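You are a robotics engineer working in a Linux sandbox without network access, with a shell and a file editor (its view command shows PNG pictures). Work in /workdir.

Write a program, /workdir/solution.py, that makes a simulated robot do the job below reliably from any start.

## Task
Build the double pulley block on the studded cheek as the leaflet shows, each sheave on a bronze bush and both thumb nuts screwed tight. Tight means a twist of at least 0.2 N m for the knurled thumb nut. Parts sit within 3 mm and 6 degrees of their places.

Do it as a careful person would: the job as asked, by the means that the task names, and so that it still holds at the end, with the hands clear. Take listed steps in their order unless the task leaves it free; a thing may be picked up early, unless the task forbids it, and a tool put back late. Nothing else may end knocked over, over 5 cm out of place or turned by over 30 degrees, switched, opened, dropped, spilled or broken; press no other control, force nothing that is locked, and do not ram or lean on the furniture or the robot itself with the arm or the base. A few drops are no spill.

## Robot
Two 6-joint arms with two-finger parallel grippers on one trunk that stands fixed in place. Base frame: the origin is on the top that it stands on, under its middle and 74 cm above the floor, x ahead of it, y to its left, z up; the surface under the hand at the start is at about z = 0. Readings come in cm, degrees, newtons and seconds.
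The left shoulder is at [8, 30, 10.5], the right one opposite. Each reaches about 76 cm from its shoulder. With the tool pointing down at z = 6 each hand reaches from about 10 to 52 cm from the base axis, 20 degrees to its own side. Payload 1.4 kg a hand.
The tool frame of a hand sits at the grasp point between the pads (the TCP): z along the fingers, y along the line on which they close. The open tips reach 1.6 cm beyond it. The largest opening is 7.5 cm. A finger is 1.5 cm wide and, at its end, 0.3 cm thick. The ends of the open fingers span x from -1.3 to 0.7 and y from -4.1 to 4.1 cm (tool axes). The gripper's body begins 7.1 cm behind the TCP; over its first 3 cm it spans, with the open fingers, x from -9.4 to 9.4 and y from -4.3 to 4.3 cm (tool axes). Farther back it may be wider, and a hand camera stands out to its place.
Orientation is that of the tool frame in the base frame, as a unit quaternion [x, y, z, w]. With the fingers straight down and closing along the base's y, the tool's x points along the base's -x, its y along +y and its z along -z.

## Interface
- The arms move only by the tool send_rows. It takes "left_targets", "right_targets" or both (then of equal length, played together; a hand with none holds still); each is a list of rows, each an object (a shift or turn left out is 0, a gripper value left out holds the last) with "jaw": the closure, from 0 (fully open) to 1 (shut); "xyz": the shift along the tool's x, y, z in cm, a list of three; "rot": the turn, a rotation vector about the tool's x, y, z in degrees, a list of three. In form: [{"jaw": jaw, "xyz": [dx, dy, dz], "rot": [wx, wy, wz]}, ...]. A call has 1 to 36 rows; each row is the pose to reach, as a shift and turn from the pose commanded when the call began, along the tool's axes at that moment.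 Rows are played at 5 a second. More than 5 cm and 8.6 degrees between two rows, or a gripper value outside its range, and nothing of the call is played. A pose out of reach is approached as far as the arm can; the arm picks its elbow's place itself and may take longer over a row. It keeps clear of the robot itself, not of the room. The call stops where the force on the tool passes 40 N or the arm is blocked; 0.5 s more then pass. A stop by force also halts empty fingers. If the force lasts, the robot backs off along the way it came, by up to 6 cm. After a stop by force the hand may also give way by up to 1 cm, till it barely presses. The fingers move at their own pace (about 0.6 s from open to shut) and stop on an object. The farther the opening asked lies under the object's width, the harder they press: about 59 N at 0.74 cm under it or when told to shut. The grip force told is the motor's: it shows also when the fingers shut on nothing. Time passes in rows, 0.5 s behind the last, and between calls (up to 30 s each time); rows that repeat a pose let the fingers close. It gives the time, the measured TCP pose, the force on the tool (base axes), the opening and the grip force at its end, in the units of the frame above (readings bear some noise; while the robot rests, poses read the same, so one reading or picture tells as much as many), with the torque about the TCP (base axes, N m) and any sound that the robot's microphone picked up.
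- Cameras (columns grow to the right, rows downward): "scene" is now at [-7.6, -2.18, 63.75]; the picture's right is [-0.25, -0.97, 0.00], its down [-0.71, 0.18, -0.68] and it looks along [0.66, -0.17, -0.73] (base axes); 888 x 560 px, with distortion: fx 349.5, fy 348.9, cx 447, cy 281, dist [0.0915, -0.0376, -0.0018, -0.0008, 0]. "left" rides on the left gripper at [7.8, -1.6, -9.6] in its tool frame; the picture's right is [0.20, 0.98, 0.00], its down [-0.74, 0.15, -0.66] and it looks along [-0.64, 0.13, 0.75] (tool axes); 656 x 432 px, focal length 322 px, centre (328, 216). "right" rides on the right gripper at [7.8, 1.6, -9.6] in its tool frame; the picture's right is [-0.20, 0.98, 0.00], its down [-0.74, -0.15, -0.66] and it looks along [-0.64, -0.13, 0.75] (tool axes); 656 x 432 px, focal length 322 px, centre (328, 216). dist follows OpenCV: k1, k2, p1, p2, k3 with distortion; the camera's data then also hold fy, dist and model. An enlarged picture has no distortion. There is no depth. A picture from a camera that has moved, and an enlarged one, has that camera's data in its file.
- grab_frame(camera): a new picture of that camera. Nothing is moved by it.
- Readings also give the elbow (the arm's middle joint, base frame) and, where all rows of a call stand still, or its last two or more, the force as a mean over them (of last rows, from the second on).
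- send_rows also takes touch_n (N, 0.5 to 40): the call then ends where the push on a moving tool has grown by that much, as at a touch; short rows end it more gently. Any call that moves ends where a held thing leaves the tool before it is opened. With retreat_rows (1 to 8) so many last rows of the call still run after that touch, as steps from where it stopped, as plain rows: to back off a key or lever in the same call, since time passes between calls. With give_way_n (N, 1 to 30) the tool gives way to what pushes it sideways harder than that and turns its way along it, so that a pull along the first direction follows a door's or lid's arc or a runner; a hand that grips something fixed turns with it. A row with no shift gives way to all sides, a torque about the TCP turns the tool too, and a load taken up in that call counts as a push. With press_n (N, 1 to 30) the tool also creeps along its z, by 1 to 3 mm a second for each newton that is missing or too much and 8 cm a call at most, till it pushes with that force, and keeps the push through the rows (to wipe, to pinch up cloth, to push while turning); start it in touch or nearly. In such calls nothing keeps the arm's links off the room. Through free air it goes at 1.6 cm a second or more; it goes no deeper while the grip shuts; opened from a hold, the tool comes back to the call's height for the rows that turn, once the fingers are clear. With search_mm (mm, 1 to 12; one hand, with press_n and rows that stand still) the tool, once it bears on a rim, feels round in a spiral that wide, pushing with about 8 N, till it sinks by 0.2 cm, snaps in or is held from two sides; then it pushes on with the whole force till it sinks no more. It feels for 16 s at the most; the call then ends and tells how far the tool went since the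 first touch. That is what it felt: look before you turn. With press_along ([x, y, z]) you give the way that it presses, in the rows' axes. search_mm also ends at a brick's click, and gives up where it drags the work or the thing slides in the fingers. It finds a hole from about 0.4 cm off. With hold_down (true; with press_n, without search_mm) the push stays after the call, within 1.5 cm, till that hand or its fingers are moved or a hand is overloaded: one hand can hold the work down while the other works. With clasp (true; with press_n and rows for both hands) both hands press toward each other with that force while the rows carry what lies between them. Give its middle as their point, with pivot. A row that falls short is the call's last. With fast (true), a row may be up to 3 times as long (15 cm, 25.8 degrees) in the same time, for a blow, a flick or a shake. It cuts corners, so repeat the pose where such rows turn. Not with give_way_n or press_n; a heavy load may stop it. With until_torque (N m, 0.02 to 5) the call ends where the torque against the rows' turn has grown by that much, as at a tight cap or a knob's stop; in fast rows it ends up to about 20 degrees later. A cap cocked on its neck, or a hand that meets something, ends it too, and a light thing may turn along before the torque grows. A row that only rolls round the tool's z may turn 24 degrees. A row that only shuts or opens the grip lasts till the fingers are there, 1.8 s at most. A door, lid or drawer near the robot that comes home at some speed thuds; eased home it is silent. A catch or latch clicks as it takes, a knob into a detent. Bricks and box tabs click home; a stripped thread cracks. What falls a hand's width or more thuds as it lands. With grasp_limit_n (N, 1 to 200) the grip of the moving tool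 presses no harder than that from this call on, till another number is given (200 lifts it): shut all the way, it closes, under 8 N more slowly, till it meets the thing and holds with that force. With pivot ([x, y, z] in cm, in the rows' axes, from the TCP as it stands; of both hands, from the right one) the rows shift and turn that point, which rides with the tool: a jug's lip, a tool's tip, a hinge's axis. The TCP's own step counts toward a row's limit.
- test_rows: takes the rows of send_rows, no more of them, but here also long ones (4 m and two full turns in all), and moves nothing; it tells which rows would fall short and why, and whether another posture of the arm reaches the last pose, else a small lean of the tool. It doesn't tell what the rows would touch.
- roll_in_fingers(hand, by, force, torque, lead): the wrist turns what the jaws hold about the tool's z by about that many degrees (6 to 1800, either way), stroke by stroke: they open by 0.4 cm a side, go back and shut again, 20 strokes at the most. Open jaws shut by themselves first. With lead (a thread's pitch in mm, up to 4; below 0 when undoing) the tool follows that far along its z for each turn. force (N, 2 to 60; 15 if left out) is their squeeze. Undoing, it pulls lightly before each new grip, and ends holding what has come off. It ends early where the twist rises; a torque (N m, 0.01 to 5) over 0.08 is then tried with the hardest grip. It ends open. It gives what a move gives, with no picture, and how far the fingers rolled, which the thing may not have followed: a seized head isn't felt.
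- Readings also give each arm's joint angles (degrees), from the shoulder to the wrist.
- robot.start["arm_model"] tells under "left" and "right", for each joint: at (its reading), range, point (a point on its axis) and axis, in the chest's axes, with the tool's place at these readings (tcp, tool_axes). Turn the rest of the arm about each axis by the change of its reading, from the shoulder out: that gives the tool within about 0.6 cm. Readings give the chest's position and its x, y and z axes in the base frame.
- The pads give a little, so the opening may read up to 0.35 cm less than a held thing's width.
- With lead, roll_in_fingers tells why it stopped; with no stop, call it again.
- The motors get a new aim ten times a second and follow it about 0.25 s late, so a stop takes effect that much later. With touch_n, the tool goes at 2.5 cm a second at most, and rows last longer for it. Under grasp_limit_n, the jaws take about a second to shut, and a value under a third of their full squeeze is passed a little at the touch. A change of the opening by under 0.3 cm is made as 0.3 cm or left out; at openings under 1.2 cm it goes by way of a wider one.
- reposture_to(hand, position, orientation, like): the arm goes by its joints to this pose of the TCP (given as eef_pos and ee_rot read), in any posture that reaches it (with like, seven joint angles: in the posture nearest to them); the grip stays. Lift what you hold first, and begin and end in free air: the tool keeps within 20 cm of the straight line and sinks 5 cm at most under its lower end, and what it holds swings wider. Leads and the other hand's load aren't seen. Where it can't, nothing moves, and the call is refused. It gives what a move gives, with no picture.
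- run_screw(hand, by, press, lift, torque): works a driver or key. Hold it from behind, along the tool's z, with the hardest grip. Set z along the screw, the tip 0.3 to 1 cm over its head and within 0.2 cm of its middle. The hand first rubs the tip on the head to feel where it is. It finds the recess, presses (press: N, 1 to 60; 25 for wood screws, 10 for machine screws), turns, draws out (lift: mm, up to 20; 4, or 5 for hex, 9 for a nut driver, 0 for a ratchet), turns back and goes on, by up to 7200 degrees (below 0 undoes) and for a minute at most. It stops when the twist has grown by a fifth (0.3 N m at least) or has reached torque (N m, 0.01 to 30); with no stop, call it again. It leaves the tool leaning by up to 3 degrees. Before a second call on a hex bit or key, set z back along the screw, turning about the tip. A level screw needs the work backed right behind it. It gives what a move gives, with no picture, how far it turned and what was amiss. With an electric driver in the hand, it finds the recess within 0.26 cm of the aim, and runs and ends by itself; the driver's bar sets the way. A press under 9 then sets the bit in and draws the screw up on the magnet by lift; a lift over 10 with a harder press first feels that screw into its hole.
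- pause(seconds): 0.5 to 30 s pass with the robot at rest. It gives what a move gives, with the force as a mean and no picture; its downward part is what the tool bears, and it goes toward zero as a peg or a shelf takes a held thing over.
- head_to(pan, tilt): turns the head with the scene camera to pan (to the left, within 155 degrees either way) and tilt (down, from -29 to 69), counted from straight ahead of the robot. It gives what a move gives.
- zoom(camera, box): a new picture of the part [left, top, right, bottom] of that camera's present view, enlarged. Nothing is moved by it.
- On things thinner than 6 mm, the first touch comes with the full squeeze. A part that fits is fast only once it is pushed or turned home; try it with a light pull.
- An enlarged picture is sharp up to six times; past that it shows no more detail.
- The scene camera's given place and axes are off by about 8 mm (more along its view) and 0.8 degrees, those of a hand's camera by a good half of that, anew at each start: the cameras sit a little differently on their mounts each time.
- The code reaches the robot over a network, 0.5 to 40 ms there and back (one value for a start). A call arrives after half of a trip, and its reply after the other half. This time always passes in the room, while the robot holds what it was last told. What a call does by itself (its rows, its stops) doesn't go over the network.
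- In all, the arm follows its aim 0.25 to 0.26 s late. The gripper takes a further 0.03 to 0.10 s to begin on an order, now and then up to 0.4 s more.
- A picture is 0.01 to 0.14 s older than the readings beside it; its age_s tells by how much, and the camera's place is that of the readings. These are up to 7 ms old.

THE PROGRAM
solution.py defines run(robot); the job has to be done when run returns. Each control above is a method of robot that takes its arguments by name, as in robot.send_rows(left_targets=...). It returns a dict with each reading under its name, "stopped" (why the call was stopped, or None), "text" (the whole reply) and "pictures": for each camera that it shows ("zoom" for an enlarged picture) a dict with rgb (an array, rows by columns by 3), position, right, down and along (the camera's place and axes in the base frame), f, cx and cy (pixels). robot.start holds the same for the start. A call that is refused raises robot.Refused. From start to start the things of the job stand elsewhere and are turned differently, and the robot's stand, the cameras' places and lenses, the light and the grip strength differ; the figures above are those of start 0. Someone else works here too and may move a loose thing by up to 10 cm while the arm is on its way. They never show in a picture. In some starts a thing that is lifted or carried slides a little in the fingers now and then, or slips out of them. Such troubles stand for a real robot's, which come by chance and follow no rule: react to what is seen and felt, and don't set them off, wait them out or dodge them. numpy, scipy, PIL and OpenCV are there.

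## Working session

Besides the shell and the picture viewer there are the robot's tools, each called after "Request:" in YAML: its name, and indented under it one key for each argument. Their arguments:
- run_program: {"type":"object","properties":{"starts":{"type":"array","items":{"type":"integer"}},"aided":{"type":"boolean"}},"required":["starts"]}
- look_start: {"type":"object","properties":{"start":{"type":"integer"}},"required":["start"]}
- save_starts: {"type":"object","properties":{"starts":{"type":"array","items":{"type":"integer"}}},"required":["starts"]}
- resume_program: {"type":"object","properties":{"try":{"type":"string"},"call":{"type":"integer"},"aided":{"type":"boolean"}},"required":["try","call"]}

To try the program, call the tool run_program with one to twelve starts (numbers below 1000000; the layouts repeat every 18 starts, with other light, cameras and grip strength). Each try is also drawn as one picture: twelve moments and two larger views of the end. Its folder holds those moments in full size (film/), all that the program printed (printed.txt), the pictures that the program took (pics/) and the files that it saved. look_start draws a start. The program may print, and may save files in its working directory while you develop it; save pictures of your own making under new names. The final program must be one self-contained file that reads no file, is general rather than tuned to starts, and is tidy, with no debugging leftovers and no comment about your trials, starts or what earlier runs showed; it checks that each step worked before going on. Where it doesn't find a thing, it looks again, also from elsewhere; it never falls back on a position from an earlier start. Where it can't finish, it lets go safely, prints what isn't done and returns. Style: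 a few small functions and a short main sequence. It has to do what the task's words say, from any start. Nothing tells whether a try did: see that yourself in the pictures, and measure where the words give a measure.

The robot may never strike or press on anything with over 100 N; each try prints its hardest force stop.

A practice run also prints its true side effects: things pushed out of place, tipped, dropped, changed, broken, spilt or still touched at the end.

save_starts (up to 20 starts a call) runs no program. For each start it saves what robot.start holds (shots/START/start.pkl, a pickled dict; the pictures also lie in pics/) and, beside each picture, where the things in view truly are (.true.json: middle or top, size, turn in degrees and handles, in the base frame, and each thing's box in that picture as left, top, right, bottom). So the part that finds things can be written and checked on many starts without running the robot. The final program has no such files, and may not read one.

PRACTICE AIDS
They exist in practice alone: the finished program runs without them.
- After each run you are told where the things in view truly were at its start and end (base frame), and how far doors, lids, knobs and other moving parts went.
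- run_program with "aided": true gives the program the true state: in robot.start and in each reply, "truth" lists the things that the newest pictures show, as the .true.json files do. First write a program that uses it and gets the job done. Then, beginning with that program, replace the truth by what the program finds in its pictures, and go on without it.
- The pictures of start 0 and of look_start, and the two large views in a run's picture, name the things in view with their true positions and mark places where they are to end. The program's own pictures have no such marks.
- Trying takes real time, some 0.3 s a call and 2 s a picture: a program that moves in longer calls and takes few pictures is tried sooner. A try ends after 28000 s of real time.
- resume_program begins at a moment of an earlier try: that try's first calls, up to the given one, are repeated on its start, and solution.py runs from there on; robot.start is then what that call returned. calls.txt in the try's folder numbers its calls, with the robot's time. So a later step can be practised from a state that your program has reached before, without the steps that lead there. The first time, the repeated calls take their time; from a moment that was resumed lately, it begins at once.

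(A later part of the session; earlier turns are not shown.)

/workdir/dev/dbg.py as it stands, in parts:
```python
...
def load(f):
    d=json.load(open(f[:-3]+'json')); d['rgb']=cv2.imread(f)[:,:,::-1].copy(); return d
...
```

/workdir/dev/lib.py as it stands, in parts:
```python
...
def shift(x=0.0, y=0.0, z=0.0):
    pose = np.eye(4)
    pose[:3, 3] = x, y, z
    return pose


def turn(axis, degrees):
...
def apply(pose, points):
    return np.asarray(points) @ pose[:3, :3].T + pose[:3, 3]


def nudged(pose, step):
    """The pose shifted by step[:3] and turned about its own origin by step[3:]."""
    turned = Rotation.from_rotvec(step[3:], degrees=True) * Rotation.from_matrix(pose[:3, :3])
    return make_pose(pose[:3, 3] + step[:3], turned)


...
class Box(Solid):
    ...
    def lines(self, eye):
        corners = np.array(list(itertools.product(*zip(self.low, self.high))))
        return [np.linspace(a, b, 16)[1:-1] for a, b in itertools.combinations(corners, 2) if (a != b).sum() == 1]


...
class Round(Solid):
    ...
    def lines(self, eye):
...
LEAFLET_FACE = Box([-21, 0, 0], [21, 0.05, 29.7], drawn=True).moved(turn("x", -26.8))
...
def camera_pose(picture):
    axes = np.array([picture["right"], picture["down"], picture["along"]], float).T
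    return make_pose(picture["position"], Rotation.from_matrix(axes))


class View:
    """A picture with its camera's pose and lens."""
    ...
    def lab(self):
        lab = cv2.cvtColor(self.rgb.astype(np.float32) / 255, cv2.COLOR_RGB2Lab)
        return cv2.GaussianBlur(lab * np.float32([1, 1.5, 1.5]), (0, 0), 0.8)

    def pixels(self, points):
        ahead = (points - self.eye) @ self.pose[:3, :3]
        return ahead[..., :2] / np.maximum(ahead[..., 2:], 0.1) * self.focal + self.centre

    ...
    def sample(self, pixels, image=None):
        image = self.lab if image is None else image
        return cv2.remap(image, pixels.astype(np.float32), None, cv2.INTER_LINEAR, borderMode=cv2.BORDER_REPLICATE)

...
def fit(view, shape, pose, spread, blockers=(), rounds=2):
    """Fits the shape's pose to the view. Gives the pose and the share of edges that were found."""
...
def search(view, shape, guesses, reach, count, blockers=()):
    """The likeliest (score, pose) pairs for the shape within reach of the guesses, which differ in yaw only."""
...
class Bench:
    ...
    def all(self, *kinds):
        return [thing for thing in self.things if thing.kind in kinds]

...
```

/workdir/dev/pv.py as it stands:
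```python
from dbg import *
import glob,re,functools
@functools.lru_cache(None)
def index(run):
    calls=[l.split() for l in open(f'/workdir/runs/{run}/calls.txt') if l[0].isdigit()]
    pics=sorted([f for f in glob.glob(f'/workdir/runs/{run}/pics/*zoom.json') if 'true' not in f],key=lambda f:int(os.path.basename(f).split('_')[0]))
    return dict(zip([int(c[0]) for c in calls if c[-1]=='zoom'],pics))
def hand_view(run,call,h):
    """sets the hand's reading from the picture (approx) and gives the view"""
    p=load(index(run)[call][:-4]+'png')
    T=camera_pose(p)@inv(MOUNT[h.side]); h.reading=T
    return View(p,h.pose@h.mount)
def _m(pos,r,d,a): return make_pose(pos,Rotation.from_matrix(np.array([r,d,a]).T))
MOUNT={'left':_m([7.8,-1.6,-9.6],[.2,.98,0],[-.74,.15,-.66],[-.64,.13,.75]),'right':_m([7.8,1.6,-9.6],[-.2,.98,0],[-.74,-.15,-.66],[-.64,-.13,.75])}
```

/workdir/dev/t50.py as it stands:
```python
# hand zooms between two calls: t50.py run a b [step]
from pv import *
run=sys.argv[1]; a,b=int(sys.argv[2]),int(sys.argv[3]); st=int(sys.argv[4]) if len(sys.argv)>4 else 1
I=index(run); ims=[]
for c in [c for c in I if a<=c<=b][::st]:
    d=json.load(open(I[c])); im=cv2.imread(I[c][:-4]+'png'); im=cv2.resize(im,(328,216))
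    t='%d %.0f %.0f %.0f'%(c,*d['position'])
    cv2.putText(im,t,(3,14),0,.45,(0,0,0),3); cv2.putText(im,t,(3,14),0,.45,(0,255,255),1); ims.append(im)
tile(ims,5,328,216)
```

```bash
cd /workdir; export PYTHONPATH=dev:$PYTHONPATH OMP_NUM_THREADS=1; cat > dev/t54.py <<'E'
from pv import *
data=pickle.load(open('/tmp/leaf.pkl','rb')); C=[]; ims=[]
face=np.array([[-21,0,0],[21,0,0],[21,0,29.7],[-21,0,29.7]],float)
for run,p,L,T in data:
    p=dict(p); raw=p['rgb']; p['rgb']=cv2.morphologyEx(raw,cv2.MORPH_CLOSE,np.ones((5,5),np.uint8)); v=View(p,camera_pose(p))
    P,q=fit(v,[LEAFLET_FACE],shift(z=.9)@L,[1.5,1.5,1.5,1,1,3],rounds=4)
    uv=v.pixels(apply(P@LEAFLET_FACE.pose,face)); lines=[]; pale=v.lab[...,0]-norm(v.lab[...,1:],axis=2); ok=True
    for a,b in zip(uv,np.roll(uv,-1,0)):
        d=(b-a)/norm(b-a); n=np.array([-d[1],d[0]]); n*=np.sign(n@(a-uv.mean(0))); o=np.arange(-8,8.01,.25)
        base=np.linspace(a,b,40)[3:-3]; base=base[((base>9)&(base<v.size-9)).all(1)]
        if len(base)<10: ok=False; break
        prof=v.sample(base[:,None]+o[:,None]*n,pale); g=prof[:,:-4]-prof[:,4:]; pts=base+o[2:-2][g.argmax(1)][:,None]*n
        vx,vy,x,y=cv2.fitLine(pts.astype(np.float32),cv2.DIST_L1,0,.01,.01).ravel(); lines.append(np.cross([x,y,1],[x+vx,y+vy,1]))
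    if not ok: continue
    c=np.array([np.cross(lines[i-1],lines[i]) for i in range(4)]); c=c[:,:2]/c[:,2:]
    p['rgb']=raw; C.append((run,p,T,c))
pickle.dump(C,open('/tmp/corn.pkl','wb'))
def res(x,show=False):
    W,Ln,tl,y0,z0=x[:5]; r=[]
    for i,(run,p,T,c) in enumerate(C):
        e=x[5+6*i:11+6*i]; v=View(p,nudged(camera_pose(p),e)); F=T@shift(0,y0,z0)@turn('x',-tl)
        d=(v.pixels(apply(F,face*[W/42,1,Ln/29.7]))-c).ravel(); r+=[*(d/.5),*(e/[.6,.6,.6,.6,.6,.6])]
        if show: print(run,d.round(1),e)
    return np.array(r)
x=least_squares(res,np.r_[42,29.7,26.8,0,0.5,np.zeros(6*len(C))],loss='soft_l1').x; res(x,True); print(x[:5])
E
python3 dev/t54.py
```

```text
042_start1009 [-0.1  0.4  0.4 -0.2 -0.4  0.1  0.1 -0.3] [-0.2   0.21  1.32 -0.2   0.06  0.63]
042_start1000 [-0.2  0.   0.2 -0.4 -0.2  0.2  0.2  0. ] [ 0.71  0.21 -1.02 -0.79 -0.01  0.88]
040_start1011 [-0.2  0.1 -0.1 -0.1  0.  -0.   0.3  0. ] [ 0.47 -0.18 -0.17  0.4  -0.02 -0.72]
040_start1008 [ 0.   0.1  0.   0.1  0.   0.  -0.1 -0.1] [-0.71  0.03  0.08  0.58  0.4  -0.23]
040_start1007 [-0.2 -0.   0.2 -0.1 -0.2  0.1  0.1  0. ] [ 0.4   0.05 -0.77 -0.47  0.23  0.04]
040_start1006 [ 0.3 -0.4  0.1  0.1 -0.1  0.1 -0.3  0.1] [ 0.55  0.15 -0.8  -0.34  0.42  0.61]
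040_start1005 [-0.1 -0.2  0.2  0.2  0.1 -0.2 -0.1  0.2] [-0.49  0.04  0.63 -0.34 -0.33 -0.35]
040_start1004 [ 0.  -0.1  0.1  0.1 -0.2 -0.1  0.1  0. ] [ 0.3  -0.61 -0.47 -0.35  0.51 -0.05]
040_start1003 [ 0.  -0.2 -0.2  0.1  0.2 -0.1  0.   0.3] [ 0.56  0.02 -0.21 -0.1  -0.57 -0.08]
040_start1002 [-0.5 -0.2 -0.2  0.2  0.3 -0.4  0.1  0.4] [-0.19  0.31  0.37  1.31 -0.65 -0.68]
039_start144 [ 0.2  0.   0.1  0.   0.   0.1 -0.2 -0.1] [-0.33 -0.02  0.56 -0.27 -0.37  0.1 ]
039_start143 [-0.   0.2  0.1  0.1 -0.1 -0.2  0.1 -0.1] [-0.7   0.08  0.51  0.14  0.06  0.4 ]
039_start140 [ 0.1 -0.2  0.2  0.1 -0.3  0.2 -0.  -0.1] [ 0.3  -0.67 -0.26  0.15  0.74 -0.38]
039_start135 [11.2  5.7 -3.6 -3.3  0.2  0.3 -0.1 -0.4] [-0.49 -3.1   0.51 -0.52  0.2   1.07]
039_start134 [-0.2  0.1  0.1 -0.1 -0.1 -0.   0.2  0. ] [-0.14  0.18 -0.33  0.02  0.24  0.3 ]
039_start133 [ 0.  -0.   0.1  0.2 -0.  -0.2 -0.1  0. ] [-1.18  0.06  2.51 -0.11 -0.4   0.06]
039_start128 [-0.2  0.5 -0.2 -0.  -0.  -0.3  0.4 -0. ] [-1.15 -0.07 -0.13  0.28  0.14  0.6 ]
038_start123 [-0.3 -0.1  0.2  0.3 -0.1 -0.4  0.1  0.2] [-1.18  0.37  0.63 -0.13  0.08 -0.04]
038_start115 [-0.1 -0.  -0.3 -0.   0.1 -0.1  0.2  0.1] [ 0.88 -0.25 -1.74 -0.03 -0.48 -0.51]
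034_start121 [-0.1 -0.2  0.3  0.1 -0.1  0.1  0.  -0.1] [ 0.04 -0.03  0.35  0.56 -0.22 -1.12]
034_start116 [-0.2 -0.   0.2 -0.2 -0.1  0.1  0.1  0. ] [ 0.4  -0.05 -0.16 -0.25 -0.07 -0.21]
034_start109 [-0.1  0.2  0.1 -0.1 -0.3  0.1  0.2 -0.2] [ 0.21 -0.19 -0.16  0.07  0.73  0.27]
031_start98 [-0.1 -0.1  0.1  0.1 -0.1 -0.   0.  -0. ] [ 0.4   0.12  0.27  0.43 -0.62 -0.09]
031_start96 [-0.1 -0.   0.1  0.2 -0.  -0.1  0.  -0. ] [-0.57 -0.14  0.36 -0.01  0.05 -1.07]
031_start95 [ 0.1 -0.1 -0.  -0.1 -0.   0.1 -0.1  0. ] [ 0.71 -0.2  -0.22 -0.42 -0.36 -0.11]
031_start94 [-0.3 -0.1  0.1 -0.  -0.1 -0.   0.3  0.1] [ 0.34 -0.33 -0.14 -0.04  0.11 -0.94]
031_start104 [-0.1  0.1 -0.4 -0.2  0.2  0.   0.1  0.1] [ 0.31  0.1  -0.65  0.47 -0.28  0.64]
031_start101 [-0.2 -0.1 -0.2 -0.   0.2 -0.1  0.1  0.2] [ 0.67 -0.08 -0.16  0.43 -0.48 -0.77]
030_start86 [-0.  -0.3 -0.2  0.1  0.2 -0.2 -0.   0.3] [ 0.33  0.54 -0.31  0.19 -0.38  0.98]
030_start80 [-0.1  0.2  0.1  0.1 -0.1 -0.1  0.1 -0.2] [-0.41 -0.22  0.74  0.67  0.16 -0.86]
030_start79 [-0.1  0.2 -0.4  0.  -0.  -0.3  0.3 -0. ] [ 0.64 -0.39 -1.13 -0.12 -0.33  0.05]
030_start68 [-0.1  0.   0.4  0.1 -0.1 -0.1 -0.  -0. ] [-0.63  0.51  0.32  0.17  0.27 -0.29]
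030_start62 [-0.2  0.1  0.2 -0.  -0.1 -0.1  0.1 -0. ] [-0.18 -0.15  0.21 -0.53 -0.27 -0.16]
030_start61 [ 0.2  0.   0.1  0.1 -0.2  0.  -0.1 -0.1] [-0.2   0.04  0.09 -0.08  0.65  0.6 ]
[42.2  30.27 29.71  0.27  0.13]
```

```bash
cd /workdir; export PYTHONPATH=dev:$PYTHONPATH OMP_NUM_THREADS=1; grep -n grab_frame runs/040_start1010/calls.txt | head -8; n=$(grep grab_frame runs/040_start1010/calls.txt | awk '$2>600{print $1; exit}'); echo $n; sed -n "$((n-50)),${n}p" runs/040_start1010/calls.txt | tr '\n' ';'; python3 dev/t50.py 040_start1010 $((n-50)) $((n-1))
```

```text
4:4 10.5 s grab_frame
71:71 138.5 s grab_frame
190:190 309.4 s grab_frame
444:444 648.8 s grab_frame
468:468 670.9 s grab_frame
495:495 697.5 s grab_frame
522:522 724.0 s grab_frame
551:551 746.9 s grab_frame
444
394 568.8 s send_rows;395 569.7 s send_rows;396 569.8 s zoom;397 575.1 s send_rows;398 575.1 s zoom;399 581.6 s send_rows;400 581.6 s zoom;401 581.9 s zoom;402 585.0 s send_rows;403 585.7 s send_rows;404 586.4 s send_rows;405 587.1 s send_rows;406 587.2 s zoom;407 588.4 s send_rows;408 589.1 s send_rows;409 589.1 s zoom;410 590.8 s send_rows;411 592.1 s send_rows;412 593.6 s send_rows;413 594.9 s send_rows;414 595.0 s zoom;415 597.9 s zoom;416 605.2 s send_rows;417 605.2 s zoom;418 607.3 s send_rows;419 608.0 s send_rows;420 608.1 s zoom;421 609.7 s send_rows;422 610.5 s send_rows;423 611.4 s send_rows;424 612.1 s send_rows;425 612.8 s send_rows;426 613.5 s send_rows;427 615.2 s send_rows;428 616.3 s send_rows;429 617.2 s send_rows;430 617.9 s send_rows;431 618.0 s zoom;432 625.3 s send_rows;433 626.1 s send_rows;434 626.1 s zoom;435 632.7 s send_rows;436 633.4 s send_rows;437 633.4 s zoom;438 633.9 s zoom;439 637.7 s send_rows;440 638.9 s send_rows;441 640.0 s send_rows;442 641.1 s send_rows;443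 648.8 s send_rows;444 648.8 s grab_frame;
```

View /tmp/m.png

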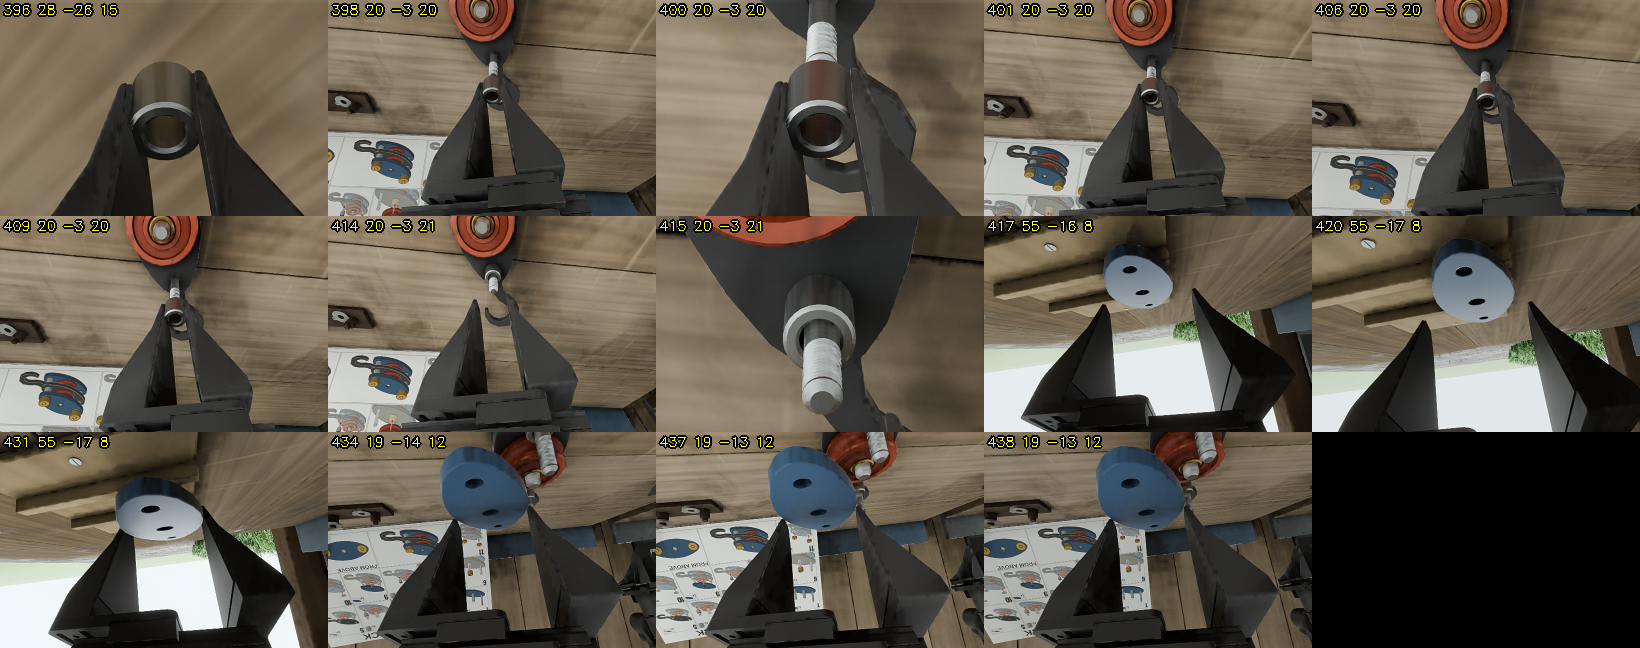

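```bash
cd /workdir; cat > solution.py <<'E'
import numpy as np
from scipy.spatial.transform import Rotation
def show(r):
    print(r.get('stopped'), r.get('right_eef_pos'), r.get('right_ft_force'), r.get('right_opening'))
    for t in r.get('truth', []):
        if 'cheek' in t['name']: print('  ', t['name'], t['centre'], t['yaw'], t.get('tilt'), t['foot_top_z'])
def run(robot):
    show(robot.start)
    for i in range(5):
        robot.send_rows(right_targets=[{'xyz': [0, 0.8, 0]}])
        r = robot.zoom(camera='right', box=[100, 60, 556, 360]); show(r)
E
```

```text
(no output)
```

Request:
resume_program:
  try: "040_start1010"
  call: 438
  aided: true

```text
start 1010: the program ran to its end; ended at 638 s after 10 calls; force stops 0; side effects: tackle top is still touched; picture: runs/043_start1010/film.png
truly, at the start (base frame, cm): studded cheek middle [27.9, -1.2, 3.9], turned 144.0 degrees; hook plate middle [59.7, -36.4, 2.2], turned -45.0 degrees; top cheek middle [64.3, -28.0, 2.2], turned -45.0 degrees; bronze bush middle [40.6, -13.3, 0.9], turned -36.0 degrees; rope sheave middle [47.6, -17.1, 0.8], turned 114.0 degrees; steel spacer middle [35.7, -25.9, 0.9], turned -11.0 degrees; steel spacer middle [19.9, 6.9, 0.9], turned 149.0 degrees; bronze bush middle [8.4, 1.4, 0.9], turned 166.0 degrees; rope sheave middle [32.5, 10.3, 0.8], turned -126.0 degrees; steel spacer middle [50.3, 0.0, 0.9], turned 179.0 degrees; steel spacer middle [44.1, -1.0, 0.9], turned 102.0 degrees; thick washer middle [49.2, -5.5, 0.9], turned -41.0 degrees; thick washer middle [52.7, -8.1, 2.3], turned -45.0 degrees; knurled thumb nut middle [22.3, -21.0, 0.6], turned -71.0 degrees; knurled thumb nut middle [50.2, -25.5, 0.6], turned 65.0 degrees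; pulley leaflet middle [62.2, 7.4, 13.3], turned -43.0 degrees
truly, at the end (base frame, cm): studded cheek middle [23.2, -1.0, 3.9], turned 62.0 degrees; hook plate middle [24.8, 2.0, 3.0], turned 62.0 degrees; top cheek middle [23.7, -1.1, 8.1], turned 61.0 degrees; rope sheave middle [23.2, -1.0, 4.2], turned -143.0 degrees; steel spacer middle [25.5, 3.0, 4.3], turned 40.0 degrees; rope sheave middle [23.2, -1.0, 1.6], turned 152.0 degrees; steel spacer middle [21.0, -5.1, 4.3], turned -174.0 degrees; thick washer middle [49.2, -5.5, 0.9], turned -41.0 degrees; knurled thumb nut middle [22.3, -21.0, 0.6], turned -71.0 degrees; pulley leaflet middle [62.2, 7.4, 13.3], turned -43.0 degrees
None [26.42, -3.28, 10.05] [-1.8, -1.4, -3.4] 5.81
   studded cheek [23.2, -1.0, 3.9] 62.0 0 [0.0, 7.7]
   top cheek [26.6, -3.1, 7.8] 62.0 1 [7.4, 8.3]
None None None None
   studded cheek [23.2, -1.0, 3.9] 62.0 0 [0.0, 7.7]
   top cheek [26.2, -2.9, 7.8] 61.0 1 [7.4, 8.3]
None None None None
   studded cheek [23.2, -1.0, 3.9] 62.0 0 [0.0, 7.7]
   top cheek [25.6, -2.4, 7.8] 61.0 1 [7.4, 8.3]
None None None None
   studded cheek [23.2, -1.0, 3.9] 62.0 0 [0.0, 7.7]
   top cheek [25.2, -2.2, 8.0] 61.0 1 [7.5, 8.5]
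None None None None
   studded cheek [23.2, -1.0, 3.9] 62.0 0 [0.0, 7.7]
   top cheek [24.8, -1.6, 8.2] 61.0 2 [7.7, 8.7]
None None None None
   studded cheek [23.2, -1.0, 3.9] 62.0 0 [0.0, 7.7]
   top cheek [23.7, -1.1, 8.1] 61.0 1 [7.7, 8.6]
```

```bash
cd /workdir; cp dev/final_v1.py solution.py; for d in runs/039_start* runs/038_start* runs/034_start*; do grep -h "REL . \(top\|hook\)" $d/log.txt | sed 's/.*REL//' | awk -v d=$d '{k=$2; if(!(k in n)){o[k]=""}; n[k]++; if(n[k]<=3) o[k]=o[k]" ("$3" "$4" "$5")"} END{for(k in o) print d,k,o[k]}'; grep -h "grasp \(top\|hook\)" $d/log.txt | tail -1 | cut -c1-90; done 2>/dev/null | cut -c6-150; awk '/STEP 13/,/STEP 14/' runs/039_start128/log.txt | cut -c1-200
```

```text
039_start128 top_cheek  (0.15 0.05 -0.13) (0.14 0.03 -0.08) (0.08 0.03 0.03)
039_start128 hook_plate  (0.08 0.00 0.17) (0.03 0.08 -0.18) (0.09 -0.00 0.04)
562]  grasp top cheek right [ 64.74 -28.62   1.8 ] tilt0 lean40
039_start133 top_cheek  (-0.01 0.08 -0.06) (-0.01 0.07 -0.18) (0.11 0.13 -0.10)
039_start133 hook_plate  (-0.04 0.06 0.16) (-0.10 -0.00 0.03) (-0.05 0.01 0.13)
 1081]  grasp top cheek right [ 60.54 -24.1    1.8 ] tilt0 lean30
039_start134 top_cheek  (0.05 -0.06 0.05) (0.02 -0.08 -0.03) (0.10 -0.01 0.03)
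039_start134 hook_plate  (-0.08 0.06 0.24) (-0.11 0.02 -0.06) (0.09 0.06 0.06)
591]  grasp top cheek right [ 64.59 -29.64   1.8 ] tilt0 lean40
039_start135 top_cheek  (0.09 0.02 -0.02) (0.00 -0.05 -0.12) (0.05 0.07 -0.08)
039_start135 hook_plate  (0.12 0.04 0.03) (0.15 0.02 0.04) (0.17 -0.02 0.19)
606]  grasp top cheek right [ 59.24 -39.86   1.78] tilt1 lean24
039_start136 top_cheek  (-0.07 0.08 0.04) (-0.06 0.02 0.03) (0.01 0.06 0.01)
039_start136 hook_plate  (-0.15 0.04 0.12) (-0.19 0.06 -0.04) (-0.09 0.04 -0.15)
558]  grasp top cheek right [ 57.67 -20.84   1.8 ] tilt0 lean24
039_start140 top_cheek  (-0.13 -0.01 0.07) (-0.07 -0.03 0.07) (-0.02 0.03 -0.07)
039_start140 hook_plate  (-0.10 -0.02 0.94) (-0.12 -0.01 0.81) (-0.03 0.03 0.26)
626]  grasp top cheek right [ 35.58 -60.59   1.95] tilt1 lean0
039_start143 top_cheek  (0.07 -0.01 -0.10) (0.03 -0.06 -0.09) (0.00 -0.07 -0.24)
039_start143 hook_plate  (0.11 -0.01 0.20) (0.13 0.00 -0.19) (0.15 0.06 0.07)
628]  grasp top cheek right [ 58.34 -21.73   1.82] tilt1 lean24
039_start144 top_cheek  (0.08 -0.06 0.12) (0.11 0.04 0.07) (0.10 0.03 0.05)
039_start144 hook_plate  (0.07 -0.04 0.04) (0.11 -0.02 -0.04) (-0.03 -0.02 0.01)
575]  grasp top cheek right [ 40.46 -34.55   1.8 ] tilt0 lean0
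034_start109 top_cheek  (-0.01 -0.01 0.05) (-0.01 -0.00 0.03) (0.04 -0.08 -0.16)
034_start109 hook_plate  (-0.16 -0.00 0.26) (-0.19 0.02 0.11) (-0.15 -0.12 -0.01)
653]  grasp top cheek right [ 60.76 -31.97   1.8 ] tilt0 lean24
034_start113 top_cheek  (0.05 -0.01 -0.01) (0.00 -0.01 -0.01) (0.02 0.05 -0.04)
034_start113 hook_plate  (0.05 0.02 0.19) (0.06 0.08 0.12) (0.07 0.13 0.07)
569]  grasp top cheek right [ 40.59 -35.83   1.42] tilt1 lean0
034_start115 top_cheek  (0.04 0.05 0.09) (-0.02 0.06 -0.02) (-0.12 0.01 0.02)
034_start115 hook_plate  (-0.16 0.11 0.05) (-0.17 0.09 -0.02) (-0.25 -0.03 0.01)
623]  grasp top cheek right [ 61.13 -24.58   1.8 ] tilt0 lean30
034_start116 top_cheek  (0.06 0.05 0.04) (0.02 0.04 -0.10) (-0.02 0.01 -0.00)
034_start116 hook_plate  (0.00 -0.03 0.25) (-0.02 -0.07 0.04) (-0.04 -0.07 0.03)
583]  grasp top cheek right [ 64.23 -28.86   1.8 ] tilt0 lean35
034_start121 top_cheek  (0.02 -0.05 -0.03) (-0.10 -0.10 0.06) (0.02 -0.17 0.07)
034_start121 hook_plate  (0.01 -0.07 0.17) (0.00 -0.07 0.04) (-0.06 0.04 -0.10)
601]  grasp top cheek right [ 39.41 -35.68   1.73] tilt0 lean0
034_start122 top_cheek  (0.09 0.04 0.06) (0.03 0.08 -0.14) (0.06 0.03 -0.04)
034_start122 hook_plate  (-0.01 0.13 0.30) (0.11 0.05 0.17) (0.04 0.10 -0.10)
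 1558]  grasp top cheek right [ 35.51 -60.5    1.92] tilt1 lean0
[405 562] STEP 13 putting on a top cheek
[405 562]  grasp top cheek right [ 64.74 -28.62   1.8 ] tilt0 lean40
[406 572]    mv r 33 [ 62.67 -26.3    5.82] miss [-0.16  0.35  0.5   0.7  -0.64 -0.15] F [-2.6, 0.5, -1.0] Mz -0.06 op 7.13 drive
[407 573]    mv r 1 [ 62.89 -26.66   5.31] miss [ 0.07 -0.01 -0.02  0.3   0.03  0.28] F [-2.8, -0.3, -1.0] Mz -0.05 op 7.13 settle
[408 573]  see r top cheek q0.85 [-0.11 -0.26  0.05 -0.49 -0.1  -0.01] z1.85 tilt0.5 true[-0.34  0.89] 
[409 574]    mv r 1 [ 62.84 -26.85   5.32] miss [ 0.14  0.03 -0.05  0.07  0.22 -0.1 ] F [-5.3, -0.8, -0.9] Mz 0.03 op 7.13 settle
[410 574]  see r top cheek q0.79 [-0.01  0.05  0.01  0.11 -0.06 -0.12] z1.86 tilt0.4 true[-0.33  0.84] 
[411 576]    mv r 1 [ 63.83 -28.48   3.23] miss [-0.27 -0.19 -0.07 -0.67  0.52 -0.12] F [-7.0, -1.0, -1.4] Mz -0.08 op 7.13 pick
[412 577]    mv r 1 [ 64.26 -28.31   3.18] miss [ 0.16 -0.02  0.19  0.11 -0.6   0.03] F [1.3, 1.1, 0.2] Mz -0.01 op 7.13 settle
[413 578]    mv r 1 [ 64.24 -28.28   3.08] miss [ 0.14  0.01  0.09  0.13 -0.45  0.16] F [-1.6, 0.3, 0.4] Mz 0.0 op 7.13 settle
[414 578]    mv r 1 [ 64.04 -28.24   2.78] miss [-0.06  0.05 -0.22 -0.06  0.3   0.13] F [12.0, 2.3, 0.9] Mz 0.02 op 7.13 settle
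[415 579]    mv r 1 [ 64.05 -28.33   2.93] miss [-0.05 -0.04 -0.07 -0.03  0.36  0.08] F [-4.4, -1.3, -0.8] Mz -0.02 op 7.13 settle
[416 580]    mv r 2 [ 64.03 -28.31   3.  ] miss [-0.02  0.02  0.07  0.03 -0.13 -0.18] F [4.1, 1.7, 2.5] Mz -0.05 op 5.84 pick
[417 581]    mv r 1 [ 63.55 -28.3    3.22] miss [-0.55 -0.01 -1.18  0.04  1.93 -0.05] F [-6.2, -1.4, -3.7] Mz -0.03 op 5.84 pick
[418 582]    mv r 1 [ 62.36 -26.87   3.93] miss [-0.33 -0.04 -1.45  0.34  2.19  0.52] F [4.0, 0.2, -3.6] Mz 0.04 op 5.84 settle
[419 583]    mv r 1 [ 62.53 -26.85   5.2 ] miss [-0.17 -0.02 -0.18  0.18  0.48  0.06] F [-3.7, -0.8, -4.6] Mz 0.05 op 5.84 settle
[420 583]  hold top cheek q0.89 [-0.03 -0.02  0.11  0.04 -0.09 -0.74] op 5.84
[421 590]    mv r 31 [28.55 -4.37  8.19] miss [ 0.26 -0.48 -1.61 -3.43 -2.03 -0.93] F [-2.9, -3.9, -6.8] Mz -0.07 op 5.84 drive
[422 591]    mv r 1 [28.05 -3.88  9.51] miss [-0.24  0.01 -0.29 -0.23 -0.32  0.38] F [-4.9, -2.8, -7.0] Mz 0.02 op 5.84 settle
[423 591]  see r cheek q0.62 [ 0.31  0.22  0.1   0.5   0.09 -0.82] z0.16 tilt0.4 true[-0.69 -0.17] REL r top_cheek 0.15 0.05 -0.13 yaw -1.2
[424 596]    mv r 1 [28.65 -3.82 10.25] miss [ 0.07 -0.02  0.38  0.22 -0.2   0.18] F [-3.4, -1.4, -5.6] Mz -0.03 op 5.84 settle
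[425 596]    mv r 1 [28.71 -3.74 10.12] miss [ 0.13  0.06  0.25  0.26 -0.19  0.08] F [1.2, 1.8, 0.8] Mz -0.03 op 5.84 settle
[426 597]    mv r 1 [28.43 -3.81  9.6 ] miss [-0.14 -0.02 -0.16  0.01  0.46 -0.3 ] F [0.6, 0.0, -1.9] Mz 0.1 op 5.84 settle
[427 598]    mv r 1 [28.55 -3.87  9.58] miss [-0.02 -0.08 -0.18 -0.13  0.34 -0.09] F [-1.5, -0.5, -4.1] Mz -0.04 op 5.84 settle
[428 598]  hold top cheek q0.76 [ 0.01 -0.    0.   -0.42  0.06  0.46] op 5.84
[429 598]  see r cheek q0.63 [ 0.03  0.03 -0.07 -0.11 -0.03  0.06] z0.10 tilt0.3 true[-0.71 -0.2 ] REL r top_cheek 0.14 0.03 -0.08 yaw -0.8
[430 602]    mv r 1 [25.35 -1.79  9.33] miss [ 0.24 -0.05 -0.12 -0.12 -0.17  0.24] F [1.9, 1.1, -1.9] Mz 0.08 op 5.84 thread_on
[431 602]    mv r 1 [25.13 -1.8   9.24] miss [ 0.01 -0.06 -0.07 -0.31 -0.13  0.26] F [1.5, 0.2, -3.1] Mz 0.08 op 5.84 settle
[432 603]    mv r 1 [25.06 -1.75  9.33] miss [-0.06 -0.01  0.02  0.01 -0.15 -0.17] F [1.4, 1.2, -3.5] Mz 0.04 op 5.84 settle
[433 603]  glance q0.51 [-0.06  0.15] off [-0.13 -0.09  8.08] REL r top_cheek 0.08 0.03 0.03 yaw -0.8
[434 604]    mv r 1 [25.01 -1.68  9.28] miss [-0.04 -0.1  -0.03  0.02 -0.16 -0.17] F [1.3, 1.6, -2.1] Mz 0.03 op 5.84 settle
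[435 605]    mv r 1 [25.02 -1.65  9.29] miss [-0.03 -0.07 -0.02 -0.09  0.03 -0.13] F [-0.7, -1.6, -4.0] Mz 0.06 op 5.84 settle
[436 606]    mv r 1 [25.03 -1.63  9.29] miss [-0.02 -0.05 -0.02 -0.09  0.03 -0.13] F [-0.3, -2.7, -3.8] Mz 0.0 op 5.84 settle
[437 606]  glance q0.55 [-0.06 -0.05] off [ 0.02 -0.03  8.04] REL r top_cheek 0.10 0.02 -0.04 yaw -0.9
[438 607]    mv r 1 [25.08 -1.4   8.74] miss [ 0.09  0.23  0.69  0.36 -0.17  0.1 ] F [0.3, -1.2, 2.4] Mz 0.01 op 5.84 thread_on
[439 610]    mv r 10 [25.07 -1.5   8.3 ] miss [ 0.08  0.13  0.24  0.17 -0.15  0.19] F [-0.6, 0.8, -2.3] Mz 0.03 op 5.84 thread_on
[440 611]    mv r 1 [25.08 -1.46  7.36] miss [ 0.09  0.18  0.2   0.23 -0.25  0.16] F [1.0, -0.6, -2.0] Mz 0.0 op 5.84 thread_on
[441 612]    mv r 1 [24.99 -1.54  7.1 ] miss [ 0.    0.1  -0.06  0.03 -0.11  0.17] F [-1.4, -3.4, -4.0] Mz 0.06 op 5.84 thread_on
[442 613]    mv r 2 [25.4  -0.98  7.76] miss [ 0.41  0.55  0.66  1.89 -1.28 -0.06] F [1.0, 0.5, -0.5] Mz -0.02 op 6.64 let_go
[443 614]    mv r 1 [25.51 -0.72 10.48] miss [ 0.12  0.27  0.19  0.85 -0.52  0.05] F [0.6, -1.9, -3.9] Mz 0.08 op 6.64 lift
[444 614]  see r cheek q0.73 [-0.06 -0.02  0.03 -0.08 -0.11  0.69] z0.13 tilt0.2 true[-0.54 -0.19] 
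[445 614]  seat top cheek q0.77 dz -0.08
[445 614] CHECKPOINT 14 real 960 cpu 190 [-0.   0.   0.4 -1.8  1.1 -1.2] [-0.  -0.1  0.2  0.3 -1.9  1. ] [-0.2 -0.3]
[445 614] STEP 14 putting on a washer
```

```bash
cd /workdir; python3 - <<'E'
import glob,re,numpy as np
n=0
for d in sorted(glob.glob('runs/0[23]*_start*')):
    try: L=open(d+'/log.txt').read().split('\n')
    except: continue
    o=[]; first=True
    for i,l in enumerate(L):
        if ' grasp ' in l: first=True
        m=re.search(r'hold (\D+) q(\S+) \[(.*)\]',l)
        if m:
            v=np.array(m.group(3).split(),float)
            if np.linalg.norm(v[:3])>(0.6 if first else .3) or abs(v[3:5]).max()>(12 if first else 6): o.append('%s%s q%s %s'%('1st ' if first else '',m.group(1),m.group(2),v.round(1).tolist()))
            first=False
        if 'SETBACK' in l and ('fingers' in l or 'go on' in l or 'seat' in l): o.append(re.sub('attempt|add_part| is| the','',l.split('SETBACK')[1])[:90])
    n+=any('STEP 13' in l for l in L)
    if o: print(d[5:],' | '.join(o)[:420])
print(n)
E
```

```text
022_start12  top cheek does not go on <   put_on thread_on |  washer does not go on <   put_on thread_on |  washer does not go on <   put_on thread_on |  washer does not go on <   put_on thread_on | washer q0.81 [0.9, 0.0, -0.0, 0.6, 0.5, -0.2] |  washer does not go on <   put_on thread_on
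025_start0  washer does not go on <   put_on thread_on |  nut not in fingers <  tighten stroke
028_start38 sheave q0.78 [0.0, 0.0, 0.7, -0.2, -2.4, -0.0]
028_start52 sheave q0.67 [0.0, -0.0, 0.9, 0.0, 1.5, -0.0]
029_start44 washer q0.81 [0.3, -0.4, -0.4, 0.4, 0.2, -0.5] | washer q0.57 [0.3, 0.1, -0.5, -0.9, -0.0, 1.2] |  washer not on its seat <   confirm check_seat
029_start50  washer not in fingers <   pick move
031_start104  sheave not in fingers <   pick move
031_start94  sheave not in fingers <   pick settle move
031_start96  hook plate not in fingers <   pick settle move
034_start113 nut q0.62 [-0.0, -0.0, 0.3, 0.5, -4.8, 0.1]
034_start115  hook plate not in fingers <   pick settle move |  nut not in fingers <   put_on travel drive move |  nut not on its seat <   confirm check_seat |  nut not on its seat <   confirm check_seat |  nut not on its seat <   confirm check_seat |  nut not on its seat <   confirm check_seat |  nut not on its seat <   confirm check_seat
034_start122  cheek not in fingers <  move_cheek set_down settle move
035_start115  nut not in fingers <   put_on travel drive move |  nut not on its seat <   confirm check_seat |  nut not on its seat <   confirm check_seat
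36
```

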